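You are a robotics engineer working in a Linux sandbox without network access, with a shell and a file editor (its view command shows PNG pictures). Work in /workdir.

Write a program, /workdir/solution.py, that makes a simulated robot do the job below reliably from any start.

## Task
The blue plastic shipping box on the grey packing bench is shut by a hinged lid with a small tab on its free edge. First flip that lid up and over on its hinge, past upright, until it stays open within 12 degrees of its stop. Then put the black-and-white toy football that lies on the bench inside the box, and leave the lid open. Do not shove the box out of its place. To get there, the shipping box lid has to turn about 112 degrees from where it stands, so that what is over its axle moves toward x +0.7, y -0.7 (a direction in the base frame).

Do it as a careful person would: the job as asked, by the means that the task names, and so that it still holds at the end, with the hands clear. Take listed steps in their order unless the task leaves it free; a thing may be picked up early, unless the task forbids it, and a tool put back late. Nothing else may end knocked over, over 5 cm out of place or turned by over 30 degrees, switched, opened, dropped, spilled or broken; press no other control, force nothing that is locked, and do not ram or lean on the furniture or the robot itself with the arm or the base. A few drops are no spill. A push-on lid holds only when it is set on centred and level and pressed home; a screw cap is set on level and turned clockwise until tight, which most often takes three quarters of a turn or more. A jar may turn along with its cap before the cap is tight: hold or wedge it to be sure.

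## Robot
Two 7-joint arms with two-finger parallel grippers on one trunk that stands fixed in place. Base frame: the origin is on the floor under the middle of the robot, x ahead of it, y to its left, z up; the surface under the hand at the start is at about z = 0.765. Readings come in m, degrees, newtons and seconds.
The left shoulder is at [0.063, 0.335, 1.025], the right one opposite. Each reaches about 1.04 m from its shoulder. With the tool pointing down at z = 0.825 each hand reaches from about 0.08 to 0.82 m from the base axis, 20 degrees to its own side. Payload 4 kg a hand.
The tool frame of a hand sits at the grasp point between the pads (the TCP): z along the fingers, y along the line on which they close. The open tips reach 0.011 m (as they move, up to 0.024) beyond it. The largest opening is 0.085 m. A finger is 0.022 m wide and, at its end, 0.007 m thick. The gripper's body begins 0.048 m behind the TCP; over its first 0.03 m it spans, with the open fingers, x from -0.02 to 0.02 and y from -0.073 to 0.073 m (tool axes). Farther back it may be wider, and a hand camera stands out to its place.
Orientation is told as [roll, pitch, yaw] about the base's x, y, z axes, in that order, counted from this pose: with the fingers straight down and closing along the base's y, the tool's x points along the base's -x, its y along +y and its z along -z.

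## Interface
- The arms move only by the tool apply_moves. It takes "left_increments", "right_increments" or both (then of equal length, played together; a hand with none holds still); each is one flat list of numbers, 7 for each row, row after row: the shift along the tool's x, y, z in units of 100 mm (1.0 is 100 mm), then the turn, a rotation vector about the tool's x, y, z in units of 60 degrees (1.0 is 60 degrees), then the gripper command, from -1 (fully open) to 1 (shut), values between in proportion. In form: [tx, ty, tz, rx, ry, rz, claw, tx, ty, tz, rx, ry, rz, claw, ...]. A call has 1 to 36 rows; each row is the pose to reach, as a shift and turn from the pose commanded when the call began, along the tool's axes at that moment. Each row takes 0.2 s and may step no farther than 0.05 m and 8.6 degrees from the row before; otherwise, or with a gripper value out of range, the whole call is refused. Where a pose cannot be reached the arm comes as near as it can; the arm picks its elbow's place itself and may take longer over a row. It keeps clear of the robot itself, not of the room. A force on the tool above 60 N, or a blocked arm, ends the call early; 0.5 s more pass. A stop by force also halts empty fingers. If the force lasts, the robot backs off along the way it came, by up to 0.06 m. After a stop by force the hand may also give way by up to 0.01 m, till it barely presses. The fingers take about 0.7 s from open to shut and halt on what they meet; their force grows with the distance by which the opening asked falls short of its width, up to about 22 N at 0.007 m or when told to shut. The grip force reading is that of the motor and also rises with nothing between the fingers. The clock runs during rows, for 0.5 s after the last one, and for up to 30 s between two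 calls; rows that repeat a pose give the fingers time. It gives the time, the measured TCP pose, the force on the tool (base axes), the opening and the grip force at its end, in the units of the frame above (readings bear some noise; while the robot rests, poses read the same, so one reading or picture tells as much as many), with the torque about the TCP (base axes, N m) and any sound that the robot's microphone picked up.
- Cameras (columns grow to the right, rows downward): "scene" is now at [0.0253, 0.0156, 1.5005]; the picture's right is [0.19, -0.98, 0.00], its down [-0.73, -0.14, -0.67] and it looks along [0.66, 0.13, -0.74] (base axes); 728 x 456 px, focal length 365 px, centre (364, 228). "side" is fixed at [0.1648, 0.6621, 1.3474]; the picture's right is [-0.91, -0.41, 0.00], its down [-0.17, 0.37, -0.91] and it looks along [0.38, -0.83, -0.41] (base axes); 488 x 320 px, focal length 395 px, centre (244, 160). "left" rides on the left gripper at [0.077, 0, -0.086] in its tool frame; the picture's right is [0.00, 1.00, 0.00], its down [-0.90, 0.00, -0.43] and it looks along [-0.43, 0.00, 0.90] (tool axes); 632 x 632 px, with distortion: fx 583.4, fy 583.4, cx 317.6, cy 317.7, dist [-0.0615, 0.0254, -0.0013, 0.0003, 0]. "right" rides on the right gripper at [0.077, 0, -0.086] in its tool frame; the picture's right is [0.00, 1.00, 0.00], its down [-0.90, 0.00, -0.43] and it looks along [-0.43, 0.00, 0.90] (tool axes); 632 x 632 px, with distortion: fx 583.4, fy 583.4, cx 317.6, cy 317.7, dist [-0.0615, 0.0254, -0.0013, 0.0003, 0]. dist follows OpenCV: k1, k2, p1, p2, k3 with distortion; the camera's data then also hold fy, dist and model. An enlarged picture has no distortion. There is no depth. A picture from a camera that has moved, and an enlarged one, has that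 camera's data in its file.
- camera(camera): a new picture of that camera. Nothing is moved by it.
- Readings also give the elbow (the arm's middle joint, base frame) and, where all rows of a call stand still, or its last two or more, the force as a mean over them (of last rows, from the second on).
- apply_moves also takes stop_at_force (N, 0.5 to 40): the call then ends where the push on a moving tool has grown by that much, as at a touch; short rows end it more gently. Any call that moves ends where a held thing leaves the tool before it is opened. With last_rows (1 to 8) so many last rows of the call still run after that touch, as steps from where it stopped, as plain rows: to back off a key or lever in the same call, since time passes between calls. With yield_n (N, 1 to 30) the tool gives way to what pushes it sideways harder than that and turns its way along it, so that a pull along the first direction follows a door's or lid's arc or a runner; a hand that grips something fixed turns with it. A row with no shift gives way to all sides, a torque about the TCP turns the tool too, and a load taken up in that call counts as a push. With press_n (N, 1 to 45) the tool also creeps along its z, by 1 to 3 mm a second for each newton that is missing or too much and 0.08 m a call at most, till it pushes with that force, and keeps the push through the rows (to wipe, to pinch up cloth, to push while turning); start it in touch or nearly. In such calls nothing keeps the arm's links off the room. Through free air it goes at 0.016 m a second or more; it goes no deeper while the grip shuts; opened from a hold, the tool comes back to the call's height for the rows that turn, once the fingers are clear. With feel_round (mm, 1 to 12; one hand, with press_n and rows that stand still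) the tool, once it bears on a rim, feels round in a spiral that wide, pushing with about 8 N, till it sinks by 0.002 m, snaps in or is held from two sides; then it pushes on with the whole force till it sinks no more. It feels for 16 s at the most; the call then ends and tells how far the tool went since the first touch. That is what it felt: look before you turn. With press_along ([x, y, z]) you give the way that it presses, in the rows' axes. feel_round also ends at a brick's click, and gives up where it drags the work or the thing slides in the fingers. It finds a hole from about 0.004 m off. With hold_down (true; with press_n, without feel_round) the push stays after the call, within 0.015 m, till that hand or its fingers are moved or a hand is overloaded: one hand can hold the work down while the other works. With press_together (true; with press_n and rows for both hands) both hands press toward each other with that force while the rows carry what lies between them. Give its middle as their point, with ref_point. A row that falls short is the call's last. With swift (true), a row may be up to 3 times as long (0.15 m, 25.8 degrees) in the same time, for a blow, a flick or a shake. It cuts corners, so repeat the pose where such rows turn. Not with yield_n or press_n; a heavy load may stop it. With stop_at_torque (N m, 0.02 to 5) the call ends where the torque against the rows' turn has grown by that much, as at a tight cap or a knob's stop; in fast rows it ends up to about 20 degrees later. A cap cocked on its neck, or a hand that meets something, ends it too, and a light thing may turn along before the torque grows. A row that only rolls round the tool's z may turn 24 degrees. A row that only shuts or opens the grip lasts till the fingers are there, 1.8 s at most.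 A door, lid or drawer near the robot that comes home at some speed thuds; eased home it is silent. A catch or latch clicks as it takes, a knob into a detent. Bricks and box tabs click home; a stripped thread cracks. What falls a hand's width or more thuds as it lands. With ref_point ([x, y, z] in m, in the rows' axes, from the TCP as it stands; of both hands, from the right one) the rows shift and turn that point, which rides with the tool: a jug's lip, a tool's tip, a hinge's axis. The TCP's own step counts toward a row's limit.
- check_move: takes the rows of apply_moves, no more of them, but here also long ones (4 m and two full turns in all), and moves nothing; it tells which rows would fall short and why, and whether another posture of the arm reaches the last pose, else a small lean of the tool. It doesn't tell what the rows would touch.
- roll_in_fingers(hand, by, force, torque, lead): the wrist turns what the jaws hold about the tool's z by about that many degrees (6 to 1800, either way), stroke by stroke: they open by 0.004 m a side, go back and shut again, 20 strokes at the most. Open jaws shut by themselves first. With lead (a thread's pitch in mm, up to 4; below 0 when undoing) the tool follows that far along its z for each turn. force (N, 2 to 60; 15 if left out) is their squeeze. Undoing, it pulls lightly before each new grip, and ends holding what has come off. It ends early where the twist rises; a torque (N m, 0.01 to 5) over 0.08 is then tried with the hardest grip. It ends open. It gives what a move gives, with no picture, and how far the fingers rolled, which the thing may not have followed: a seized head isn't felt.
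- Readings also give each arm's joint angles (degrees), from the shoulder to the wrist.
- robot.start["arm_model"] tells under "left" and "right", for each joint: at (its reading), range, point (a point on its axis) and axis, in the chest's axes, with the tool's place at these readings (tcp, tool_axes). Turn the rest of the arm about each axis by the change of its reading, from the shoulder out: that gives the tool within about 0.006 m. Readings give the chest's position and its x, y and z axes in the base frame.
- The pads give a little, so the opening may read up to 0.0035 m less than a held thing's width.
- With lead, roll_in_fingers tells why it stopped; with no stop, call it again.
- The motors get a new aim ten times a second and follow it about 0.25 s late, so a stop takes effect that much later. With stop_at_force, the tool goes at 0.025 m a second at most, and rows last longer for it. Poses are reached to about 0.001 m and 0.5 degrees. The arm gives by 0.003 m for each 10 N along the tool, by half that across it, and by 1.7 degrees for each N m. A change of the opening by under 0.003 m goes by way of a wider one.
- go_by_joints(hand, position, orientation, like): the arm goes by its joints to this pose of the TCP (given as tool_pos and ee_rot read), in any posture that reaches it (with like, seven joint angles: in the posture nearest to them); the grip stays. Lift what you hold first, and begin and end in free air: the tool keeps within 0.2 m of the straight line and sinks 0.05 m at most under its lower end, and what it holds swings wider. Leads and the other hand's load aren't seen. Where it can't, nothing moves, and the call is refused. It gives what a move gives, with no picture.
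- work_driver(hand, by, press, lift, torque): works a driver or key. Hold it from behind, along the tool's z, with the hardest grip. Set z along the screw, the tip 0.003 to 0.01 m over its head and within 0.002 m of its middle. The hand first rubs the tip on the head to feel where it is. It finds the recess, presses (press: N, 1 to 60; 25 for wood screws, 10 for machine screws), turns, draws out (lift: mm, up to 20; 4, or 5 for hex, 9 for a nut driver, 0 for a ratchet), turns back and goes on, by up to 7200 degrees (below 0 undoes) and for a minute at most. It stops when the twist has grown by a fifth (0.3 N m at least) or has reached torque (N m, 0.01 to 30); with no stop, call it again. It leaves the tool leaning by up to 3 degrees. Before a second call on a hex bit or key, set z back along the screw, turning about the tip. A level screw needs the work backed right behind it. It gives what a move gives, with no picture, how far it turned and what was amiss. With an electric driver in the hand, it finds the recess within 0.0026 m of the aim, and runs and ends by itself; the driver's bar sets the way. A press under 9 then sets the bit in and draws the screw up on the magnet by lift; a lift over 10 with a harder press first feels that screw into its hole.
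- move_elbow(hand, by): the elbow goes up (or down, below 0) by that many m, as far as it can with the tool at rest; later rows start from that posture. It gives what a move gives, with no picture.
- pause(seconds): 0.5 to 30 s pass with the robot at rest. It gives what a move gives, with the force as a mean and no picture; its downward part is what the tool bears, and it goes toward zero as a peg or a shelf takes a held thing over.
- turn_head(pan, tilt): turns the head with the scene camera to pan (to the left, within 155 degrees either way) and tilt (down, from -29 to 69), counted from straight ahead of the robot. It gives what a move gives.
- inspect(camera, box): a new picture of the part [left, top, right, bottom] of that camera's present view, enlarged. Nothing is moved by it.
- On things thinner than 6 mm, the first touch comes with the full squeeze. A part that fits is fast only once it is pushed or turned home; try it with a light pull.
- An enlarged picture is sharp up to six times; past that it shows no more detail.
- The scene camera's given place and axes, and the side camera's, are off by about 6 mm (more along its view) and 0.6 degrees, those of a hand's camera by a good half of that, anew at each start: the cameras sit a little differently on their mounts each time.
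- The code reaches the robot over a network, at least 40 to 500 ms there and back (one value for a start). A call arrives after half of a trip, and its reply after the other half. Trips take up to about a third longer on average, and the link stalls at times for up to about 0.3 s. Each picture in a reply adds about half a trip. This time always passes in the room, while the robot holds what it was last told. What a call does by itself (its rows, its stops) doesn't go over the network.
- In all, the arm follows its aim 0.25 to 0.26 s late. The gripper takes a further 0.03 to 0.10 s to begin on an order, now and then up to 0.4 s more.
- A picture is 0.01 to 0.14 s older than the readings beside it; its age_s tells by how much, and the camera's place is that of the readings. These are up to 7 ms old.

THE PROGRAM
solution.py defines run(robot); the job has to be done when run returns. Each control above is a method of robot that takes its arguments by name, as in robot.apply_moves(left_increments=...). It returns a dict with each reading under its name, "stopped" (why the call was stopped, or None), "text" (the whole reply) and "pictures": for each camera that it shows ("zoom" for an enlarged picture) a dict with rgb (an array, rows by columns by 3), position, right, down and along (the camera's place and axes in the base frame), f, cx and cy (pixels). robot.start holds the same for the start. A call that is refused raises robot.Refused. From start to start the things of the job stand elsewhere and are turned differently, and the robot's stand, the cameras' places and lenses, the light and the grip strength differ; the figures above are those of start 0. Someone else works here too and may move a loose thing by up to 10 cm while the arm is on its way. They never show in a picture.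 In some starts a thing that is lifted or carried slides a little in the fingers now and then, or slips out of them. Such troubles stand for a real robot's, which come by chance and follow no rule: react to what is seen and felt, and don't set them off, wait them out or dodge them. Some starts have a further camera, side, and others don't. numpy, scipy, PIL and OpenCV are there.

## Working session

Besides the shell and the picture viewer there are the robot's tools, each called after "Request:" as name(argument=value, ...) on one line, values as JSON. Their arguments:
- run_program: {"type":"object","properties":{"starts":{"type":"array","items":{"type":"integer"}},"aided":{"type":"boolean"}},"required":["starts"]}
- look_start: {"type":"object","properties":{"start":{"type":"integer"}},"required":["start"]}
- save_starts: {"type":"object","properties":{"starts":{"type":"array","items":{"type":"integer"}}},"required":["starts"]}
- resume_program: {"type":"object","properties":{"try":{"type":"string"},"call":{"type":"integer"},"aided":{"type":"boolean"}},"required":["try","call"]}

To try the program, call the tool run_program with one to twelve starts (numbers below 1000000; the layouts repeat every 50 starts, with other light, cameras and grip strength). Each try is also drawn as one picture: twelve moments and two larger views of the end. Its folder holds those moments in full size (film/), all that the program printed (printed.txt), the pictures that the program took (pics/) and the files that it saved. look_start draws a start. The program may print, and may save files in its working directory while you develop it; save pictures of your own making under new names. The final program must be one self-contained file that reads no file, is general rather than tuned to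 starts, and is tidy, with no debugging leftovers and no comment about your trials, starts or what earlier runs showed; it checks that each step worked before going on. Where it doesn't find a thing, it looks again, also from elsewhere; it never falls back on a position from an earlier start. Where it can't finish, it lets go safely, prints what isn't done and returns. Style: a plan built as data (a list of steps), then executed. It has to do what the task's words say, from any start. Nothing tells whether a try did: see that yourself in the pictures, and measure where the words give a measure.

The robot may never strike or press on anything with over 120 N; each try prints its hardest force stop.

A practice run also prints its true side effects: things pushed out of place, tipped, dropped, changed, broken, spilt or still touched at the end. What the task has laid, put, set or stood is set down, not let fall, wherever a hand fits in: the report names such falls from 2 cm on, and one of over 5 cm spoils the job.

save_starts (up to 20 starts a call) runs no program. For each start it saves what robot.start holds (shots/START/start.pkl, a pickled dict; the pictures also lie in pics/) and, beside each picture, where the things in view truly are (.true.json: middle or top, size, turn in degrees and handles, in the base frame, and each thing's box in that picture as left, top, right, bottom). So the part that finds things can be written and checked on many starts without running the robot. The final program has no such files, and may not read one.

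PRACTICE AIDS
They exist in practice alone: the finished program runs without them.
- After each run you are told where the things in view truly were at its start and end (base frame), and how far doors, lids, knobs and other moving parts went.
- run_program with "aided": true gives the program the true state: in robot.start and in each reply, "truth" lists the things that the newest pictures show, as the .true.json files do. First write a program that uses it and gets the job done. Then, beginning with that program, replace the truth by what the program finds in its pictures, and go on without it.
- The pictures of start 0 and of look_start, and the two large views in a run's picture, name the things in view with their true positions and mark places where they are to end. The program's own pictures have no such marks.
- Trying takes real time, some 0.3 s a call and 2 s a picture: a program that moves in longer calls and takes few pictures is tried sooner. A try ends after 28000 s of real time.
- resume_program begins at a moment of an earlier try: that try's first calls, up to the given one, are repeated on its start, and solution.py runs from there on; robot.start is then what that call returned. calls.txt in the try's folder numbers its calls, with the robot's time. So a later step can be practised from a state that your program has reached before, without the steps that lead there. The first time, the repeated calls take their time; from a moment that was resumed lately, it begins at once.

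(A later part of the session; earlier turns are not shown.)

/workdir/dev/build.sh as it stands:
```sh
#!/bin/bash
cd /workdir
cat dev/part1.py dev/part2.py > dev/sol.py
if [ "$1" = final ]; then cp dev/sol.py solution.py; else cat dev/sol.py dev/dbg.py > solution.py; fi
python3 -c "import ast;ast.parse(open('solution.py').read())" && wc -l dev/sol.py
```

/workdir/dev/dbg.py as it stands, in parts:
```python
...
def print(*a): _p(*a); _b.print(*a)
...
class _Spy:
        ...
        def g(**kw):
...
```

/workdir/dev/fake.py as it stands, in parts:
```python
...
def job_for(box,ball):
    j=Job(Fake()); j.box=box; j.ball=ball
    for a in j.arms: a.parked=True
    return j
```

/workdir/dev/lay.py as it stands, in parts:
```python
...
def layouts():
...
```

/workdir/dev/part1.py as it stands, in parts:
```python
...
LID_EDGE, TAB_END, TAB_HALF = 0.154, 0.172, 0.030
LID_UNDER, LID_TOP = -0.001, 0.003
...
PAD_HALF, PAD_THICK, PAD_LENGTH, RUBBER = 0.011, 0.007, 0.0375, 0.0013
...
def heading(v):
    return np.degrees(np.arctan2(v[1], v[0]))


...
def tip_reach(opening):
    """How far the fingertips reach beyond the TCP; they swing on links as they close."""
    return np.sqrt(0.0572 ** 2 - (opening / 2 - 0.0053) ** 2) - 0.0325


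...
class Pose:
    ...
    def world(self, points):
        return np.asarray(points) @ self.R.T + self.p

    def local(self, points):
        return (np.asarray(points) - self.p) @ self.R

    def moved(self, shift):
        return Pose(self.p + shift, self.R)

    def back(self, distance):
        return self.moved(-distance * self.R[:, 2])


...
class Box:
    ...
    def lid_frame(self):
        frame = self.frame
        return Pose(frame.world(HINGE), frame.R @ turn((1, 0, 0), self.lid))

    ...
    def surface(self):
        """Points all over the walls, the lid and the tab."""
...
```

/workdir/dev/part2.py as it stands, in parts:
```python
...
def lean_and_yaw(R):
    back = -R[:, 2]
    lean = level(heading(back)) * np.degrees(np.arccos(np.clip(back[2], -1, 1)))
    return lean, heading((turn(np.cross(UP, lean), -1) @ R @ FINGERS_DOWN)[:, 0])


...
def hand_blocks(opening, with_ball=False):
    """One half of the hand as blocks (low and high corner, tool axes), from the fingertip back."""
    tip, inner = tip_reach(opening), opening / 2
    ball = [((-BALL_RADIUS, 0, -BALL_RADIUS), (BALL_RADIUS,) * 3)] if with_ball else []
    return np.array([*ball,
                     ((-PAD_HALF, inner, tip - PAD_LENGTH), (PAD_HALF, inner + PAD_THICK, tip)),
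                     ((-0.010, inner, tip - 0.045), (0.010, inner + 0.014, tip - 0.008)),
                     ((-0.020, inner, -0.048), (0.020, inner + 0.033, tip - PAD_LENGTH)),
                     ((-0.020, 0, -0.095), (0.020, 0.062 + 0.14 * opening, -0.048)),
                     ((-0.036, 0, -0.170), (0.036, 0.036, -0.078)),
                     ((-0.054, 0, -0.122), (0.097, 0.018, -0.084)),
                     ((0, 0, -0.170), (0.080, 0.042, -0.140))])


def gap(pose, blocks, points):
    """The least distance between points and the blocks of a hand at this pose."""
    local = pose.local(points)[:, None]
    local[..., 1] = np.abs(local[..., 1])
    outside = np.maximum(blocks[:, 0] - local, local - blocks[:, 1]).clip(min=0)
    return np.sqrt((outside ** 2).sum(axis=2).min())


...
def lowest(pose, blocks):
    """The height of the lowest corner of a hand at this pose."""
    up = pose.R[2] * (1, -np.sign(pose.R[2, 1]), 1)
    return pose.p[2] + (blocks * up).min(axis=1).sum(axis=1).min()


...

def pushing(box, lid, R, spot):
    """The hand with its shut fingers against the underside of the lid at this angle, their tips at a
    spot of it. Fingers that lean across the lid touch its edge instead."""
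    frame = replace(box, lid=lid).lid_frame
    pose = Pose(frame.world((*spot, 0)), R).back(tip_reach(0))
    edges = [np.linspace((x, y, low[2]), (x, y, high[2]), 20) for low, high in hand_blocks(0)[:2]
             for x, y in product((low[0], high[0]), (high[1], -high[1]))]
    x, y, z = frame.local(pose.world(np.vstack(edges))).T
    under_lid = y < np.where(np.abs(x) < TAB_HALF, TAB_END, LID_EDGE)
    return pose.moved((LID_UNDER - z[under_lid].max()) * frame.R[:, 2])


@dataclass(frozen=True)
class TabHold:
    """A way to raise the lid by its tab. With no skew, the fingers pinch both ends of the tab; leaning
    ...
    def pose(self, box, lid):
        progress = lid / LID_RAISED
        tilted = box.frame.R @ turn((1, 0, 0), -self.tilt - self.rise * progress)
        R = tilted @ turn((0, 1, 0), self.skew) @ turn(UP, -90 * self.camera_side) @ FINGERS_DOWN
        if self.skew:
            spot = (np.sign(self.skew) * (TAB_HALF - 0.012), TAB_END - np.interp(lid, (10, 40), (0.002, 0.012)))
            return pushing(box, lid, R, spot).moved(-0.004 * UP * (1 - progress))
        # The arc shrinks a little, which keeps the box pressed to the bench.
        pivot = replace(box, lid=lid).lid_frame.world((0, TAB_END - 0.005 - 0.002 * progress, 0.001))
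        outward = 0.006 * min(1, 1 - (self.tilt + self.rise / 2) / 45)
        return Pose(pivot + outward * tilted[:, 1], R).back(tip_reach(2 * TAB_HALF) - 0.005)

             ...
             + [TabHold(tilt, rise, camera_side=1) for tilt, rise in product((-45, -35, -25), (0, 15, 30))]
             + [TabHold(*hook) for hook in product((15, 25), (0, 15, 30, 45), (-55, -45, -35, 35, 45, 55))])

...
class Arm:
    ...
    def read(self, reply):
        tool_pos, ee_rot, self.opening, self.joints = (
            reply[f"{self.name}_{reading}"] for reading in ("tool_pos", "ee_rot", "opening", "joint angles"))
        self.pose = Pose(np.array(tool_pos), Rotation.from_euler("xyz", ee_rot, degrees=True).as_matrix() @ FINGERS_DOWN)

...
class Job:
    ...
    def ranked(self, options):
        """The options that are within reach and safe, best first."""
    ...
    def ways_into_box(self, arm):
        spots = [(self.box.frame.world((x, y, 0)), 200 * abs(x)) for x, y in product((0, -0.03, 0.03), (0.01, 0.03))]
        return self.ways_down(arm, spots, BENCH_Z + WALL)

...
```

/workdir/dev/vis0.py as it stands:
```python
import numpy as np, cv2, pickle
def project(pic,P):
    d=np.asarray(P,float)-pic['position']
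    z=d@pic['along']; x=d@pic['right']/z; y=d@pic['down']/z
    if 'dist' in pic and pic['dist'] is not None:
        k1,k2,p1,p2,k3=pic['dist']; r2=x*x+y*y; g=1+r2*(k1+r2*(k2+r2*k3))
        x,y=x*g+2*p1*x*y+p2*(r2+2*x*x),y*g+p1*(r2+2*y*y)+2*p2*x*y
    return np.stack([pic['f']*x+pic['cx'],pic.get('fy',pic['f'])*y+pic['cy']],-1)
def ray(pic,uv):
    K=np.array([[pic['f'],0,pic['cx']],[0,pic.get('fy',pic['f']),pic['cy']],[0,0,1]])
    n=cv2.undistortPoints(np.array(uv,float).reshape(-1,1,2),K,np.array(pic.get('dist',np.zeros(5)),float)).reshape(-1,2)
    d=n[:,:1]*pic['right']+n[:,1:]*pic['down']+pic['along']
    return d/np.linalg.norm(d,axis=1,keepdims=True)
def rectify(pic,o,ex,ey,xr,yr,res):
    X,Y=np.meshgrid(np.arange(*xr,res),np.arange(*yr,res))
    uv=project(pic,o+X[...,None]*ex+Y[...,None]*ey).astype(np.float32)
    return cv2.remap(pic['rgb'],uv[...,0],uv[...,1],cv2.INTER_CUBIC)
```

```bash
cd /workdir; sed -n 298,346p dev/part2.py; cat dev/t8.py; cat dev/fake.py; cat dev/lay.py; cat dev/ld.py
```

```text
                if not arm.follow(route):
                    raise Failed(f"the hand was stopped on its way to {purpose}")
                return option
        raise Failed(f"no arm can get to {purpose}")

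    def park(self, arm):
        if np.linalg.norm(arm.pose.p - arm.rest.p) > 0.02:
            route = self.box and self.route(arm, arm.rest)
            if route:
                arm.follow(route)
            arm.settle_at_rest()

    def park_both(self):
        for arm in self.arms:
            self.park(arm)

    def look_down_on(self, point, distance, past_box=False):
        """A hand camera's picture of a point from well above it."""
        def options():
            for arm in self.arms:
                for _, _, R in arm.orientations(point, (0, 15, 30, 45, 60), (0, -45, 45)):
                    pose = looking_at(point, distance, R)
                    cost = abs(np.degrees(np.arccos(-R[2] @ CAMERA_AXIS)) - 12)
                    if past_box:
                        cost += 4000 * max(0, 0.04 - gap_to_line(point, pose.world(CAMERA_PLACE), self.box.surface))
                    yield Option(cost, arm, [pose], partial(self.has_way, arm, pose, pose, FULL_OPENING, 0.04))

        return self.go(options(), "a place to look from").arm.look()

    def survey(self):
        """Pictures of the bench: from the head, turned several ways, and then from the hands."""
        self.park_both()
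        for pan, tilt in ((0, 52), (25, 45), (-25, 45)):
            self.robot.turn_head(pan=pan, tilt=tilt)
            yield View(self.robot.camera(camera="scene")["pictures"]["scene"])
        places = [np.array([x, y, BENCH_Z]) for y, x in product((0.4, 0.0, -0.4), (0.42, 0.74))]
        if self.box:
            places = [self.box.frame.world((0, y, 0)) for y in (-0.22, 0.0)] + places
        for place in places:
            yield self.look_down_on(place, 0.46, past_box=bool(self.box))

    # ---- the lid

    def find_box(self):
        for view in self.survey():
            box = search_box(view, self.lid_angles)
            if box:
                self.box, self.ball = box, find_ball(view, BENCH_AREA, BENCH_Z + BALL_RADIUS)
                return
from fake import *
from lay import layouts
import time
class Got(Exception): pass
def first(j,fn):
    def go(options,purpose):
        o=next(j.ranked(options),None); raise Got(o)
    j.go=go
    try: fn()
    except Got as g: return g.args[0]
def desc(o):
    if o is None: return 'NONE'.ljust(20)
    l,_=lean_and_yaw(o.poses[0].R)
    return f"{o.arm.name[0]} l{np.linalg.norm(l):2.0f} m{1000*min(map(o.arm.reach_margin,o.poses)):3.0f} c{o.cost:3.0f}".ljust(20)
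def test(box,ball):
    t=time.time(); j=job_for(box,ball); a=first(j,j.pinch_tab)
    j=job_for(replace(box,lid=88),ball); b=first(j,j.push_lid)
    j=job_for(replace(box,lid=112),ball); c=first(j,j.grasp_ball)
    d=[next(j.ranked(j.placements(arm)),None) for arm in j.arms]
    return a,b,c,d,time.time()-t
if __name__=='__main__':
  for s,L in layouts().items():
    box=Box(L['c'][0],L['c'][1],heading(L['f'])-90,0)
    a,b,c,d,t=test(box,np.append(L['ball'][:2],0.7925))
    print(f'{s:2d}',desc(a),str(tuple(a.detail.keywords.values())).ljust(22) if a else '',desc(b),desc(c),desc(d[0]),desc(d[1]),f'{t:.1f}s')
import sys; sys.path.insert(0,'/workdir/dev')
from sol import *
import pickle
class Fake:
    class Refused(Exception): pass
    def __init__(s):
        s.start={}
        for h,sd in (('left',1),('right',-1)):
            s.start.update({h+'_tool_pos':[0.25,0.55*sd,1.15],h+'_ee_rot':[0,0,109*sd],h+'_opening':0.085,h+'_joint angles':[0]*6+[118]})
    def check_move(s,**k): return {}
def job_for(box,ball):
    j=Job(Fake()); j.box=box; j.ball=ball
    for a in j.arms: a.parked=True
    return j
import pickle, json, glob, numpy as np, os
def layouts():
    out={}
    for s in sorted(int(x) for x in os.listdir('/workdir/shots')):
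        T={}
        for f in glob.glob(f'/workdir/shots/{s}/pics/*.true.json'):
            for t in json.load(open(f))['things']: T[t['name']]=t
        c=np.array(T['shipping box']['centre']); l=T['shipping box lid']
        f=(np.array(l['handles'][0])-l['pivot'])*[1,1,0]; f/=np.linalg.norm(f)
        out[s]=dict(c=c,f=f,ball=np.array(T['toy football']['centre']))
    return out
import sys; sys.path.insert(0,'/workdir/dev')
from sol import *
import pickle, glob
def load(f,opening=0.0852):
    d=pickle.load(open(f,'rb')); (name,pic),=d['pictures'].items()
    if name=='scene': v=View(pic)
    else:
        C=np.column_stack([pic[k] for k in('right','down','along')])
        a=unit(np.array([-0.43,0,0.903])); M=np.column_stack([[0,1,0],np.cross(a,[0,1,0]),a])
        R=Rotation.from_matrix(C@M.T).as_matrix()
        v=View(pic,d.get('tool') and Pose(*d['tool']) or Pose(pic['position']-R@CAMERA_PLACE,R),d.get('opening',opening))
    T={x['name']:x for x in d.get('truth',[])}; tb=None
    if 'shipping box lid' in T and 'shipping box' in T:
        l=T['shipping box lid']; c=np.array(T['shipping box']['centre']); f=unit((c-l['pivot'])*[1,1,0]); ax=np.array(l['axis'],float); f2=np.cross(UP,ax); f2*=np.sign(f2@f)
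        tb=Box(c[0],c[1],heading(f2)-90,l['now'])
    return v,tb,T
```

```bash
cd /workdir; ls runs | tail -8; cat dev/mont.py; cat dev/grip.py | head -50; ls runs/$(ls runs | tail -1)
```

```text
008_start24
009_start10
010_start0
011_start0
012_start0
012_start10
012_start4
012_start8
import sys, cv2, numpy as np
def montage(files, cols, out, scale=1.0, labels=None):
    ims=[cv2.imread(f) if isinstance(f,str) else f for f in files]
    ims=[cv2.resize(i,None,fx=scale,fy=scale,interpolation=cv2.INTER_AREA) for i in ims]
    h=max(i.shape[0] for i in ims); w=max(i.shape[1] for i in ims)
    rows=(len(ims)+cols-1)//cols
    M=np.zeros((rows*h,cols*w,3),np.uint8)
    for k,i in enumerate(ims):
        r,c=divmod(k,cols); M[r*h:r*h+i.shape[0],c*w:c*w+i.shape[1]]=i
        if labels: cv2.putText(M,str(labels[k]),(c*w+4,r*h+18),0,0.6,(0,0,255),2)
    cv2.imwrite(out,M)
if __name__=='__main__':
    out,cols,scale=sys.argv[1],int(sys.argv[2]),float(sys.argv[3])
    montage(sys.argv[4:],cols,out,scale,[f.replace('shots/','').replace('/pics/000','')[-24:] for f in sys.argv[4:]])
import sys; sys.path.insert(0,'dev')
from vis0 import *
out=[]
for k in range(4):
    pic=pickle.load(open(f'runs/009_start10/g{k}.pkl','rb'))['pictures']['zoom']; p,R=pickle.load(open(f'runs/009_start10/p{k}.pkl','rb'))
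    ex=R[:,0] if k==0 else R[:,1]
    im=rectify(pic,p,ex,R[:,2],(-0.11,0.11),(-0.25,0.04),0.0005)
    im=(255*(im/255.)**0.55).astype(np.uint8).copy()
    for x in range(-100,101,20):
        cv2.line(im,(2*(x+110),0),(2*(x+110),600),(255,0,0) if x else (0,0,255),1) if x%20==0 else 0; cv2.putText(im,str(x),(2*(x+110)+1,12),0,0.35,(0,0,255))
    for z in range(-240,41,20):
        cv2.line(im,(0,2*(z+250)),(500,2*(z+250)),(255,0,0) if z else (0,0,255),1); cv2.putText(im,str(z),(0,2*(z+250)-2),0,0.35,(0,0,255))
    out.append(im)
cv2.imwrite('dev/m1.png',np.hstack(out)[...,::-1])
calls.txt
cam006.pkl
cam009.pkl
cam014.pkl
cam016.pkl
cam018.pkl
cam026.pkl
cam029.pkl
cam031.pkl
cam033.pkl
cam041.pkl
cam044.pkl
cam046.pkl
cam048.pkl
cam057.pkl
cam060.pkl
cam062.pkl
cam068.pkl
cam073.pkl
film
film.png
pics
printed.txt
solution.py
```

```bash
cd /workdir; python3 dev/grip.py; python3 - <<'E'
import cv2
m=cv2.imread('dev/m1.png'); print(m.shape); cv2.imwrite('dev/m1.png',cv2.resize(m,None,fx=0.8,fy=0.8,interpolation=cv2.INTER_AREA))
E
```

```text
(580, 1760, 3)
```

View /workdir/dev/m1.png

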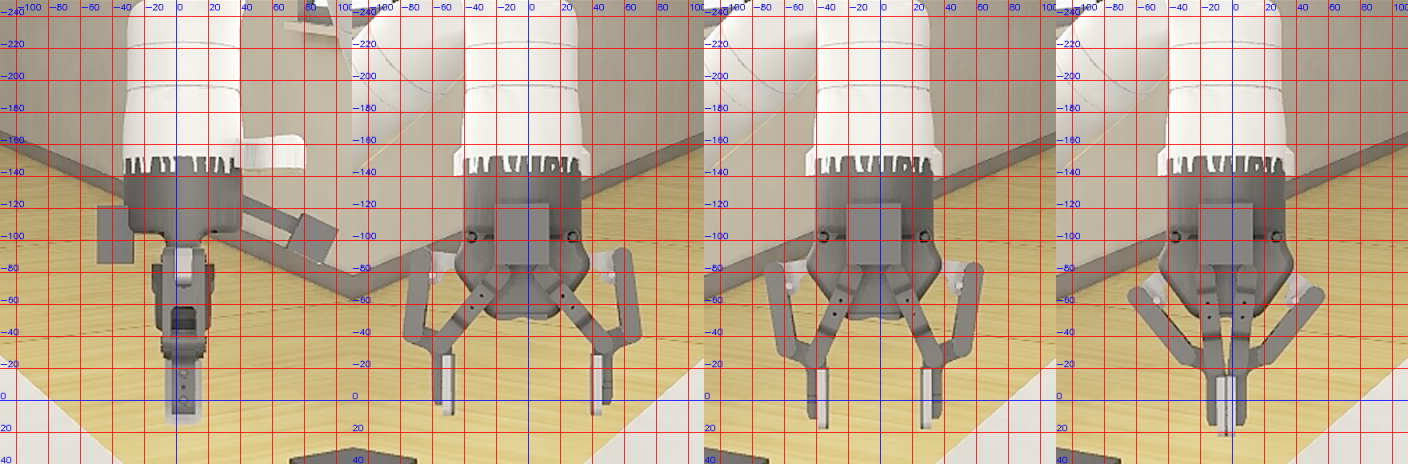

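```bash
cd /workdir; python3 - <<'E'
import re
s=open('dev/part2.py').read()
s=s.replace("""                     ((-0.020, inner, -0.048), (0.020, inner + 0.033, tip - PAD_LENGTH)),
""","""                     ((-0.020, inner, -0.048), (0.020, inner + 0.015, tip - PAD_LENGTH)),
                     ((-0.014, inner, -0.048), (0.014, inner + 0.033, tip - 0.040)),
""")
s=s.replace("(TAB_HALF - 0.012), TAB_END - np.interp(lid, (10, 40), (0.002, 0.012)))","(TAB_HALF - 0.004), TAB_END - np.interp(lid, (10, 60), (0.001, 0.010)))")
s=s.replace("product((15, 25), (0, 15, 30, 45), (-55","product((15, 25, 35), (0, 15, 30, 45), (-55")
open('dev/part2.py','w').write(s)
E
dev/build.sh; cat > dev/t12.py <<'E'
from fake import *
box=Box(0.6,0.1,0,0)
j=job_for(box,None); arm=j.arms[0]
for tilt,rise,skew in product((15,25,35),(0,30),(35,45,55)):
    h=TabHold(tilt,rise,skew); out=[]
    for lid in np.linspace(0,86,5):
        b=replace(box,lid=lid); p=h.pose(box,lid); tip=b.lid_frame.local(p.back(-tip_reach(0)).p)
        out.append(f"[y{tip[1]*1e3:3.0f} z{tip[2]*1e3:3.0f} g{1e3*gap(p,hand_blocks(0)[2:],b.surface):3.0f} f{1e3*gap(p,hand_blocks(0)[:2],b.surface[:-5]):3.0f}]")
    print(tilt,rise,skew,*out,f"low {lowest(h.pose(box,0),hand_blocks(0)):.3f}")
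E
cd dev; python3 t12.py
```

```text
978 dev/sol.py
15 0 35 [y171 z-36 g  5 f  8] [y168 z-24 g 12 f 14] [y164 z-19 g 14 f 10] [y161 z-14 g 18 f  6] [y162 z-11 g 24 f  8] low 0.810
15 0 45 [y171 z-29 g  3 f  6] [y168 z-24 g  7 f 15] [y164 z-19 g  8 f 10] [y161 z-14 g 10 f  6] [y162 z-11 g 15 f  7] low 0.815
15 0 55 [y171 z-26 g  3 f  6] [y168 z-24 g  6 f 15] [y164 z-17 g  6 f  9] [y161 z-14 g  3 f  5] [y162 z-11 g  6 f  4] low 0.812
15 30 35 [y171 z-36 g  5 f  8] [y168 z-22 g 14 f 15] [y164 z-16 g 19 f  8] [y161 z-11 g 23 f  8] [y162 z  5 g 17 f  3] low 0.810
15 30 45 [y171 z-29 g  3 f  6] [y168 z-21 g 11 f 14] [y164 z-16 g 11 f  8] [y161 z-11 g 14 f  6] [y162 z  4 g  9 f  2] low 0.815
15 30 55 [y171 z-26 g  3 f  6] [y168 z-19 g  7 f 12] [y164 z-16 g  5 f  8] [y161 z-11 g  6 f  4] [y162 z  2 g  3 f  1] low 0.812
25 0 35 [y171 z-30 g  9 f  7] [y168 z-21 g 14 f 14] [y164 z-17 g 17 f  9] [y161 z-13 g 21 f  6] [y162 z-10 g 25 f  9] low 0.814
25 0 45 [y171 z-30 g  7 f  7] [y168 z-21 g 11 f 14] [y164 z-17 g 10 f  9] [y161 z-13 g 12 f  5] [y162 z -9 g 16 f  8] low 0.813
25 0 55 [y171 z-27 g  4 f  6] [y168 z-19 g  8 f 12] [y164 z-17 g  5 f  8] [y161 z-13 g  4 f  4] [y162 z -9 g  7 f  5] low 0.808
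25 30 35 [y171 z-30 g  9 f  7] [y168 z-19 g 17 f 12] [y164 z-14 g 22 f  8] [y161 z-10 g 24 f  9] [y162 z  3 g 17 f  3] low 0.814
25 30 45 [y171 z-30 g  7 f  7] [y168 z-19 g 11 f 12] [y164 z-14 g 13 f  8] [y161 z-10 g 15 f  7] [y162 z  2 g  9 f  2] low 0.813
25 30 55 [y171 z-27 g  4 f  6] [y168 z-19 g  9 f 12] [y164 z-14 g  5 f  6] [y161 z -9 g  7 f  4] [y162 z -0 g  3 f  1] low 0.808
35 0 35 [y171 z-25 g 14 f  9] [y168 z-19 g 18 f 12] [y164 z-15 g 20 f  8] [y161 z-12 g 23 f  8] [y162 z -8 g 25 f  9] low 0.817
35 0 45 [y171 z-23 g 10 f 10] [y168 z-19 g 11 f 12] [y164 z-15 g 12 f  8] [y161 z-11 g 14 f  6] [y162 z -8 g 16 f  8] low 0.818
35 0 55 [y171 z-20 g  7 f  9] [y168 z-19 g  9 f 12] [y164 z-15 g  4 f  7] [y161 z-11 g  5 f  4] [y162 z  4 g  3 f  1] low 0.813
35 30 35 [y171 z-25 g 14 f  9] [y168 z-17 g 20 f 11] [y164 z-13 g 24 f  9] [y161 z -9 g 24 f  9] [y162 z  1 g 17 f  3] low 0.817
35 30 45 [y171 z-23 g 10 f 10] [y168 z-17 g 13 f 11] [y164 z-13 g 16 f  8] [y161 z  5 g  9 f  2] [y162 z  0 g  9 f  3] low 0.818
35 30 55 [y171 z-20 g  7 f  9] [y168 z-17 g  8 f 11] [y164 z-13 g  7 f  5] [y161 z  3 g  2 f  1] [y162 z -2 g  3 f  2] low 0.813
```

```bash
cd /workdir; python3 - <<'E'
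s=open('dev/part2.py').read()
old=s[s.index("def pushing("):s.index("@dataclass(frozen=True)\nclass TabHold")]
new='''SHUT_FINGERS = np.vstack([list(product(np.linspace(x0, x1, 5), np.linspace(-y1, y1, 7), np.linspace(z0, z1, 16)))
                          for (x0, _, z0), (x1, y1, z1) in hand_blocks(0)[:2]])


def pushing(box, lid, R, spot):
    """The hand with its shut fingers against the underside of the lid at this angle, their tips at a
    spot of it. Fingers that lean across the lid touch its edge instead."""
    frame = replace(box, lid=lid).lid_frame
    pose = Pose(frame.world((*spot, 0)), R).back(tip_reach(0))
    x, y, z = frame.local(pose.world(SHUT_FINGERS)).T
    under_lid = y < np.where(np.abs(x) < TAB_HALF, TAB_END, LID_EDGE)
    return pose.moved((LID_UNDER - z[under_lid].max()) * frame.R[:, 2])


'''
s=s.replace(old,new)
s=s.replace("""            spot = (np.sign(self.skew) * (TAB_HALF - 0.004), TAB_END - np.interp(lid, (10, 60), (0.001, 0.010)))
""","""            inward = np.interp(lid, (10, 70), (0, 0.011))
            spot = (np.sign(self.skew) * (TAB_HALF - 0.004 - inward), TAB_END - 0.001 - inward)
""")
open('dev/part2.py','w').write(s)
E
dev/build.sh; cd dev; python3 t12.py
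cat > t8.py <<'E'
from fake import *
from lay import layouts
import time
class Got(Exception): pass
def first(j,fn):
    def go(options,purpose):
        o=next(j.ranked(options),None); raise Got(o)
    j.go=go
    try: fn()
    except Got as g: return g.args[0]
def desc(o):
    if o is None: return 'NONE'.ljust(18)
    l,_=lean_and_yaw(o.poses[0].R)
    return f"{o.arm.name[0]} l{np.linalg.norm(l):2.0f} m{1000*min(map(o.arm.reach_margin,o.poses)):3.0f} c{o.cost:3.0f}".ljust(18)
def test(box,ball):
    t=time.time(); j=job_for(box,ball); a=first(j,j.take_tab)
    j=job_for(replace(box,lid=88),ball); b=first(j,j.push_lid)
    j=job_for(replace(box,lid=112),ball); c=first(j,j.grasp_ball)
    d=[next(j.ranked(j.ways_into_box(arm)),None) for arm in j.arms]
    return a,b,c,d,time.time()-t
def line(s,box,ball):
    a,b,c,d,t=test(box,ball)
    print(f'{s:2d}',desc(a),str(tuple(a.detail.__dict__.values())).ljust(22) if a else ' '*22,desc(b),desc(c),desc(d[0]),desc(d[1]),f'{t:.1f}s')
if __name__=='__main__':
  for s,L in layouts().items():
    line(s,Box(L['c'][0],L['c'][1],heading(L['f'])-90,0),np.append(L['ball'][:2],0.7925))
  line(8,Box(0.925,0.156,28.6,0),np.append(layouts()[8]['ball'][:2],0.7925))
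E
sed -i 's/\[0.25,0.55\*sd,1.15\]/[0.30,0.66*sd,1.12]/; s/\[0,0,109\*sd\]/[0,0,-126*sd]/; s/\[0\]\*6+\[118\]/[0]*7/' fake.py; python3 t8.py
```

```text
981 dev/sol.py
15 0 35 [y171 z-35 g  5 f  8] [y168 z-25 g 12 f 15] [y164 z-20 g 15 f 11] [y160 z-15 g 18 f  5] [y160 z-13 g 21 f  6] low 0.810
15 0 45 [y171 z-29 g  4 f  6] [y168 z-24 g  7 f 14] [y164 z-19 g  9 f 10] [y160 z-15 g 10 f  5] [y160 z-13 g 14 f  6] low 0.815
15 0 55 [y171 z-26 g  3 f  6] [y168 z-24 g  5 f 14] [y164 z-19 g  6 f 11] [y160 z-15 g  4 f  5] [y160 z-13 g  6 f  5] low 0.812
15 30 35 [y171 z-35 g  5 f  8] [y168 z-22 g 14 f 14] [y164 z-16 g 19 f  7] [y160 z-13 g 22 f  6] [y160 z-12 g 26 f  9] low 0.810
15 30 45 [y171 z-29 g  4 f  6] [y168 z-23 g 11 f 15] [y164 z-16 g 11 f  7] [y160 z-13 g 15 f  6] [y160 z-13 g 18 f  9] low 0.815
15 30 55 [y171 z-26 g  3 f  6] [y168 z-21 g  6 f 13] [y164 z-16 g  5 f  7] [y160 z-13 g  7 f  5] [y160 z-13 g 10 f  8] low 0.812
25 0 35 [y171 z-30 g  9 f  7] [y168 z-22 g 14 f 14] [y164 z-17 g 18 f  8] [y160 z-13 g 20 f  4] [y160 z-13 g 23 f  7] low 0.814
25 0 45 [y171 z-30 g  7 f  7] [y168 z-21 g 11 f 14] [y164 z-17 g 10 f  9] [y160 z-13 g 12 f  4] [y160 z-13 g 16 f  7] low 0.813
25 0 55 [y171 z-26 g  5 f  6] [y168 z-20 g  7 f 13] [y164 z-17 g  5 f  8] [y160 z-13 g  5 f  3] [y160 z-13 g  8 f  6] low 0.809
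25 30 35 [y171 z-30 g  9 f  7] [y168 z-19 g 17 f 13] [y164 z-14 g 22 f  6] [y160 z-13 g 24 f  7] [y160 z-11 g 26 f  9] low 0.814
25 30 45 [y171 z-30 g  7 f  7] [y168 z-19 g 11 f 12] [y164 z-14 g 13 f  5] [y160 z-13 g 16 f  7] [y160 z-12 g 18 f  9] low 0.813
25 30 55 [y171 z-26 g  5 f  6] [y168 z-19 g 10 f 13] [y164 z-14 g  5 f  5] [y160 z-14 g  9 f  7] [y160 z-13 g 10 f  8] low 0.809
35 0 35 [y171 z-25 g 14 f 10] [y168 z-19 g 18 f 12] [y164 z-15 g 21 f  6] [y160 z-13 g 22 f  5] [y160 z-12 g 26 f  9] low 0.818
35 0 45 [y171 z-24 g 10 f  9] [y168 z-19 g 11 f 12] [y164 z-15 g 12 f  6] [y160 z-13 g 14 f  5] [y160 z-13 g 17 f  9] low 0.818
35 0 55 [y171 z-22 g  7 f  8] [y168 z-19 g  9 f 12] [y164 z-15 g  5 f  6] [y160 z-13 g  7 f  5] [y160 z-13 g  9 f  7] low 0.811
35 30 35 [y171 z-25 g 14 f 10] [y168 z-18 g 20 f 11] [y164 z-14 g 25 f  7] [y160 z-13 g 26 f  9] [y160 z-10 g 25 f  9] low 0.818
35 30 45 [y171 z-24 g 10 f  9] [y168 z-18 g 12 f 11] [y164 z-14 g 16 f  6] [y160 z-13 g 18 f  8] [y160 z-11 g 18 f  9] low 0.818
35 30 55 [y171 z-22 g  7 f  8] [y168 z-17 g  8 f 11] [y164 z-14 g  7 f  5] [y160 z-14 g 10 f  8] [y160 z-12 g 10 f  8] low 0.811
 0 l l10 m 58 c  2    (10, 0, 0.0, -1)       l l15 m 65 c  8    r l45 m 97 c 20    l l 0 m 95 c  0    r l 0 m 81 c  2    6.0s
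 1 l l25 m 50 c 30    (-25, 30, 0.0, 1)      l l 0 m 44 c 10    l l20 m 83 c  0    l l 0 m 76 c  2    r l 0 m 41 c  3    5.0s
 2 l l10 m 52 c  8    (-10, 0, 0.0, -1)      l l15 m 80 c  8    l l20 m 69 c  0    l l 0 m 68 c  2    r l10 m 51 c  7    4.6s
 3 l l10 m 78 c  2    (10, 0, 0.0, -1)       l l 0 m 52 c  0    l l10 m 50 c  5    l l 0 m 96 c  1    r l45 m  6 c 61    3.9s
 4 r l45 m 37 c 25    (-45, 0, 0.0, 1)       r l45 m 79 c 62    l l20 m 89 c  0    l l30 m 12 c 28    r l30 m 33 c 19    4.2s
 5 l l10 m 74 c  8    (-10, 0, 0.0, -1)      l l 0 m 64 c  0    r l20 m 85 c  0    l l 0 m107 c  1    r l10 m 65 c  6    5.6s
 6 l l 0 m 69 c  2    (0, 0, 0.0, -1)        l l 0 m 65 c  0    l l30 m 49 c  5    l l 0 m 91 c  1    r l 0 m 49 c  1    5.8s
 7 l l 0 m 77 c  2    (0, 0, 0.0, -1)        l l 0 m 75 c  0    r l20 m 84 c  0    l l 0 m 89 c  1    r l 0 m106 c  2    4.5s
 8 l l50 m 94 c 60    (25, 0, -45, -1)       l l45 m 43 c 22    l l20 m 90 c  0    l l30 m 45 c 46    NONE               4.7s
 9 l l20 m 55 c  8    (20, 0, 0.0, -1)       l l30 m 76 c 15    l l20 m 81 c  0    l l 0 m 83 c  2    r l45 m 61 c 75    5.6s
10 l l20 m 63 c  8    (20, 0, 0.0, -1)       l l30 m 75 c 15    r l20 m 49 c 15    l l 0 m 90 c  2    r l 0 m108 c  0    4.6s
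11 l l10 m 73 c  2    (10, 0, 0.0, -1)       l l15 m 70 c  8    r l20 m 83 c  0    l l 0 m 96 c  3    r l 0 m 67 c  2    4.2s
12 l l20 m 82 c 12    (-20, 0, 0.0, -1)      l l15 m 66 c  8    l l10 m 51 c  5    l l 0 m 52 c  2    r l20 m 42 c 17    4.9s
13 l l25 m 40 c 15    (-25, 0, 0.0, 1)       l l15 m 45 c  8    l l20 m 63 c  0    l l10 m 61 c  7    r l45 m 28 c 67    7.5s
14 l l20 m 80 c 15    (20, 15, 0.0, -1)      l l45 m 79 c 22    l l20 m 98 c  0    l l10 m 62 c  5    r l20 m 51 c 16    5.8s
15 l l10 m 63 c  8    (-10, 0, 0.0, -1)      l l15 m 73 c  8    r l20 m 48 c  0    l l 0 m 78 c  1    r l 0 m 71 c  2    4.5s
16 l l20 m 47 c  8    (20, 0, 0.0, -1)       l l30 m 55 c 15    l l30 m 85 c  5    l l 0 m 71 c  3    r l10 m 56 c  7    4.3s
17 l l 0 m 38 c  2    (0, 0, 0.0, -1)        l l15 m 74 c  8    r l20 m 77 c  0    l l 0 m 93 c  2    r l20 m 39 c 11    4.3s
18 l l 0 m 68 c  2    (0, 0, 0.0, -1)        l l 0 m 66 c  0    l l20 m103 c  0    l l 0 m 89 c  2    NONE               4.5s
19 l l25 m 75 c 15    (-25, 0, 0.0, 1)       l l15 m 69 c  8    l l20 m 82 c  0    l l 0 m 54 c  3    r l10 m 49 c  7    4.3s
20 l l25 m 87 c 15    (-25, 0, 0.0, 1)       l l15 m 71 c  8    l l20 m 43 c  0    l l 0 m 51 c  3    r l10 m 48 c  7    4.7s
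21 l l25 m 67 c 15    (-25, 0, 0.0, 1)       l l15 m 36 c 18    r l20 m 99 c  0    l l10 m 43 c  5    r l45 m  7 c 67    4.3s
22 l l 0 m 58 c  2    (0, 0, 0.0, -1)        l l 0 m 40 c  0    l l20 m 59 c  0    l l 0 m 82 c  1    r l 0 m 99 c  1    5.1s
23 l l 0 m 79 c  2    (0, 0, 0.0, -1)        l l 0 m 49 c  0    l l20 m 82 c  0    l l 0 m 94 c  1    r l10 m 45 c  6    6.0s
24 l l10 m 53 c 10    (10, 15, 0.0, -1)      l l30 m 50 c 15    r l20 m 55 c  0    l l 0 m 51 c  1    r l 0 m107 c  2    4.4s
25 l l 0 m 75 c  2    (0, 0, 0.0, -1)        l l 0 m 41 c  0    l l20 m 47 c  0    l l 0 m107 c  1    r l 0 m 74 c  4    4.9s
26 l l 0 m 66 c  2    (0, 0, 0.0, -1)        l l 0 m 66 c  0    l l20 m 73 c  0    l l 0 m 79 c  1    r l25 m  4 c 37    7.6s
27 l l25 m 52 c 15    (-25, 0, 0.0, 1)       r l15 m 80 c  8    r l20 m 70 c  0    l l10 m 58 c  8    r l 0 m 59 c  2    4.3s
28 l l 0 m 51 c  2    (0, 0, 0.0, -1)        l l 0 m 45 c  0    l l20 m 98 c  0    l l 0 m 81 c  2    r l25 m 52 c 15    4.0s
29 l l10 m 81 c  8    (-10, 0, 0.0, -1)      l l 0 m 45 c  0    l l20 m 99 c  0    l l 0 m 94 c  0    r l45 m 33 c 74    4.1s
 8 l l55 m 59 c 65    (35, 0, -45, -1)       l l70 m 69 c 35    l l20 m 90 c200    NONE               NONE               4.0s
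```

Request:
run_program(starts=[0,8,4,10], aided=true)

```text
start 0: the program ran to its end; ended at 148 s after 67 calls; force stops 0; side effects: none; picture: runs/013_start0/film.png
truly, at the start (base frame, m): shipping box lid middle [0.544, 0.059, 0.853], turned to -0.0 degrees (shut 0.0, open 112.0); toy football middle [0.749, -0.033, 0.792], turned -140.0 degrees; shipping box middle [0.546, 0.057, 0.807], turned -134.0 degrees
truly, at the end (base frame, m): shipping box lid middle [0.629, -0.021, 0.927], turned to 112.0 degrees (shut 0.0, open 112.0); toy football middle [0.521, 0.079, 0.796], turned -67.0 degrees; shipping box middle [0.548, 0.056, 0.807], turned -134.0 degrees
truly, parts that move: shipping box lid turns from 0 (shut) to 112 (open) degrees: -0 at the start, -0 to 112 on the way, 112 at the end; start button slides from 0 (shut) to 5 (open) mm: -0 at the start, -0 to -0 on the way, -0 at the end; stop button slides from 0 (shut) to 5 (open) mm: -0 at the start, -0 to -0 on the way, -0 at the end; main switch turns from 0 (shut) to 90 (open) degrees: 90 at the start, 90 to 90 on the way, 90 at the end; jog button slides from 0 (shut) to 5 (open) mm: -0 at the start, -0 to -0 on the way, -0 at the end; lane selector turns from -60 (shut) to 60 (open) degrees: -60 at the start, -60 to -60 on the way, -60 at the end
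Done: the lid is open and the football lies in the box.

start 8: the program ran to its end; ended at 206 s after 111 calls; force stops 0; side effects: none; picture: runs/013_start8/film.png
truly, at the start (base frame, m): shipping box lid middle [0.852, 0.133, 0.853], turned to -0.0 degrees (shut 0.0, open 112.0); toy football middle [0.39, -0.228, 0.792], turned -126.0 degrees; shipping box middle [0.853, 0.13, 0.807], turned -163.0 degrees
truly, at the end (base frame, m): shipping box lid middle [0.886, 0.024, 0.927], turned to 112.0 degrees (shut 0.0, open 112.0); toy football middle [0.39, -0.228, 0.792], turned -126.0 degrees; shipping box middle [0.856, 0.131, 0.807], turned -164.0 degrees
truly, parts that move: shipping box lid turns from 0 (shut) to 112 (open) degrees: -0 at the start, -0 to 112 on the way, 112 at the end; start button slides from 0 (shut) to 5 (open) mm: -0 at the start, -0 to -0 on the way, -0 at the end; stop button slides from 0 (shut) to 5 (open) mm: -0 at the start, -0 to -0 on the way, -0 at the end; main switch turns from 0 (shut) to 90 (open) degrees: 90 at the start, 90 to 90 on the way, 90 at the end; jog button slides from 0 (shut) to 5 (open) mm: -0 at the start, -0 to -0 on the way, -0 at the end; lane selector turns from -60 (shut) to 60 (open) degrees: -60 at the start, -60 to -60 on the way, -60 at the end; reset button slides from 0 (shut) to 5 (open) mm: -0 at the start, -0 to -0 on the way, -0 at the end; direction selector turns from -45 (shut) to 45 (open) degrees: 45 at the start, 45 to 45 on the way, 45 at the end
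Could not grasp the football: the football has been moved.
Could not grasp the football: the football has been moved.
Could not grasp the football: the football has been moved.
Could not grasp the football: the football has been moved.
Could not grasp the football: the football has been moved.
Could not grasp the football: the football has been moved.
Not done: grasp the football, carry the football to the box, set the football down, see the lid still open, see the football lie inside, take the hands away.

start 4: the program ran to its end; ended at 55 s after 30 calls; force stops 0; side effects: none; picture: runs/013_start4/film.png
truly, at the start (base frame, m): shipping box lid middle [0.812, -0.024, 0.853], turned to -0.0 degrees (shut 0.0, open 112.0); toy football middle [0.46, -0.18, 0.792], turned 152.0 degrees; shipping box middle [0.809, -0.024, 0.807], turned 86.0 degrees
truly, at the end (base frame, m): shipping box lid middle [0.909, -0.016, 0.853], turned to -0.0 degrees (shut 0.0, open 112.0); toy football middle [0.46, -0.18, 0.792], turned 152.0 degrees; shipping box middle [0.906, -0.015, 0.807], turned 88.0 degrees; start button middle [0.89, -0.238, 0.829], slid to -0.0 (shut 0.0, open 0.005); main switch middle [0.97, -0.246, 0.832], turned to 90.0 degrees (shut 0.0, open 90.0); stop button middle [0.89, -0.3, 0.829], slid to -0.0 (shut 0.0, open 0.005); jog button middle [0.89, -0.362, 0.829], slid to -0.0 (shut 0.0, open 0.005); lane selector middle [0.97, -0.34, 0.832], turned to -60.0 degrees (shut -60.0, open 60.0)
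truly, parts that move: shipping box lid turns from 0 (shut) to 112 (open) degrees: -0 at the start, -0 to -0 on the way, -0 at the end; start button slides from 0 (shut) to 5 (open) mm: -0 at the start, -0 to -0 on the way, -0 at the end; stop button slides from 0 (shut) to 5 (open) mm: -0 at the start, -0 to -0 on the way, -0 at the end; main switch turns from 0 (shut) to 90 (open) degrees: 90 at the start, 90 to 90 on the way, 90 at the end; jog button slides from 0 (shut) to 5 (open) mm: -0 at the start, -0 to -0 on the way, -0 at the end; lane selector turns from -60 (shut) to 60 (open) degrees: -60 at the start, -60 to -60 on the way, -60 at the end; reset button slides from 0 (shut) to 5 (open) mm: -0 at the start, -0 to -0 on the way, -0 at the end; direction selector turns from -45 (shut) to 45 (open) degrees: 45 at the start, 45 to 45 on the way, 45 at the end
Could not take hold of the tab: the box has been moved.
Could not take hold of the tab: no arm can get to the tab.
Could not take hold of the tab: no arm can get to the tab.
Could not take hold of the tab: no arm can get to the tab.
Could not take hold of the tab: no arm can get to the tab.
Could not take hold of the tab: no arm can get to the tab.
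Not done: take hold of the tab, raise the lid, see the lid stand, push the lid to its stop, see the lid stay open, find the football, grasp the football, carry the football to the box, set the football down, see the lid still open, see the football lie inside, take the hands away.

start 10: the program ran to its end; ended at 144 s after 76 calls; force stops 0; side effects: none; picture: runs/013_start10/film.png
truly, at the start (base frame, m): shipping box lid middle [0.585, -0.025, 0.853], turned to -0.0 degrees (shut 0.0, open 112.0); toy football middle [0.757, -0.16, 0.792], turned 147.0 degrees; shipping box middle [0.588, -0.026, 0.807], turned -101.0 degrees
truly, at the end (base frame, m): shipping box lid middle [0.674, 0.019, 0.927], turned to 112.0 degrees (shut 0.0, open 112.0); toy football middle [0.542, 0.044, 0.796], turned 125.0 degrees; shipping box middle [0.565, 0.04, 0.807], turned -101.0 degrees
truly, parts that move: shipping box lid turns from 0 (shut) to 112 (open) degrees: -0 at the start, -0 to 112 on the way, 112 at the end; start button slides from 0 (shut) to 5 (open) mm: -0 at the start, -0 to -0 on the way, -0 at the end; main switch turns from 0 (shut) to 90 (open) degrees: 90 at the start, 90 to 90 on the way, 90 at the end; stop button slides from 0 (shut) to 5 (open) mm: -0 at the start, -0 to -0 on the way, -0 at the end; jog button slides from 0 (shut) to 5 (open) mm: -0 at the start, -0 to -0 on the way, -0 at the end; lane selector turns from -60 (shut) to 60 (open) degrees: -60 at the start, -60 to -60 on the way, -60 at the end; reset button slides from 0 (shut) to 5 (open) mm: -0 at the start, -0 to -0 on the way, -0 at the end; direction selector turns from -45 (shut) to 45 (open) degrees: 45 at the start, 45 to 45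 on the way, 45 at the end
Could not take hold of the tab: the box has been moved.
Done: the lid is open and the football lies in the box.
```

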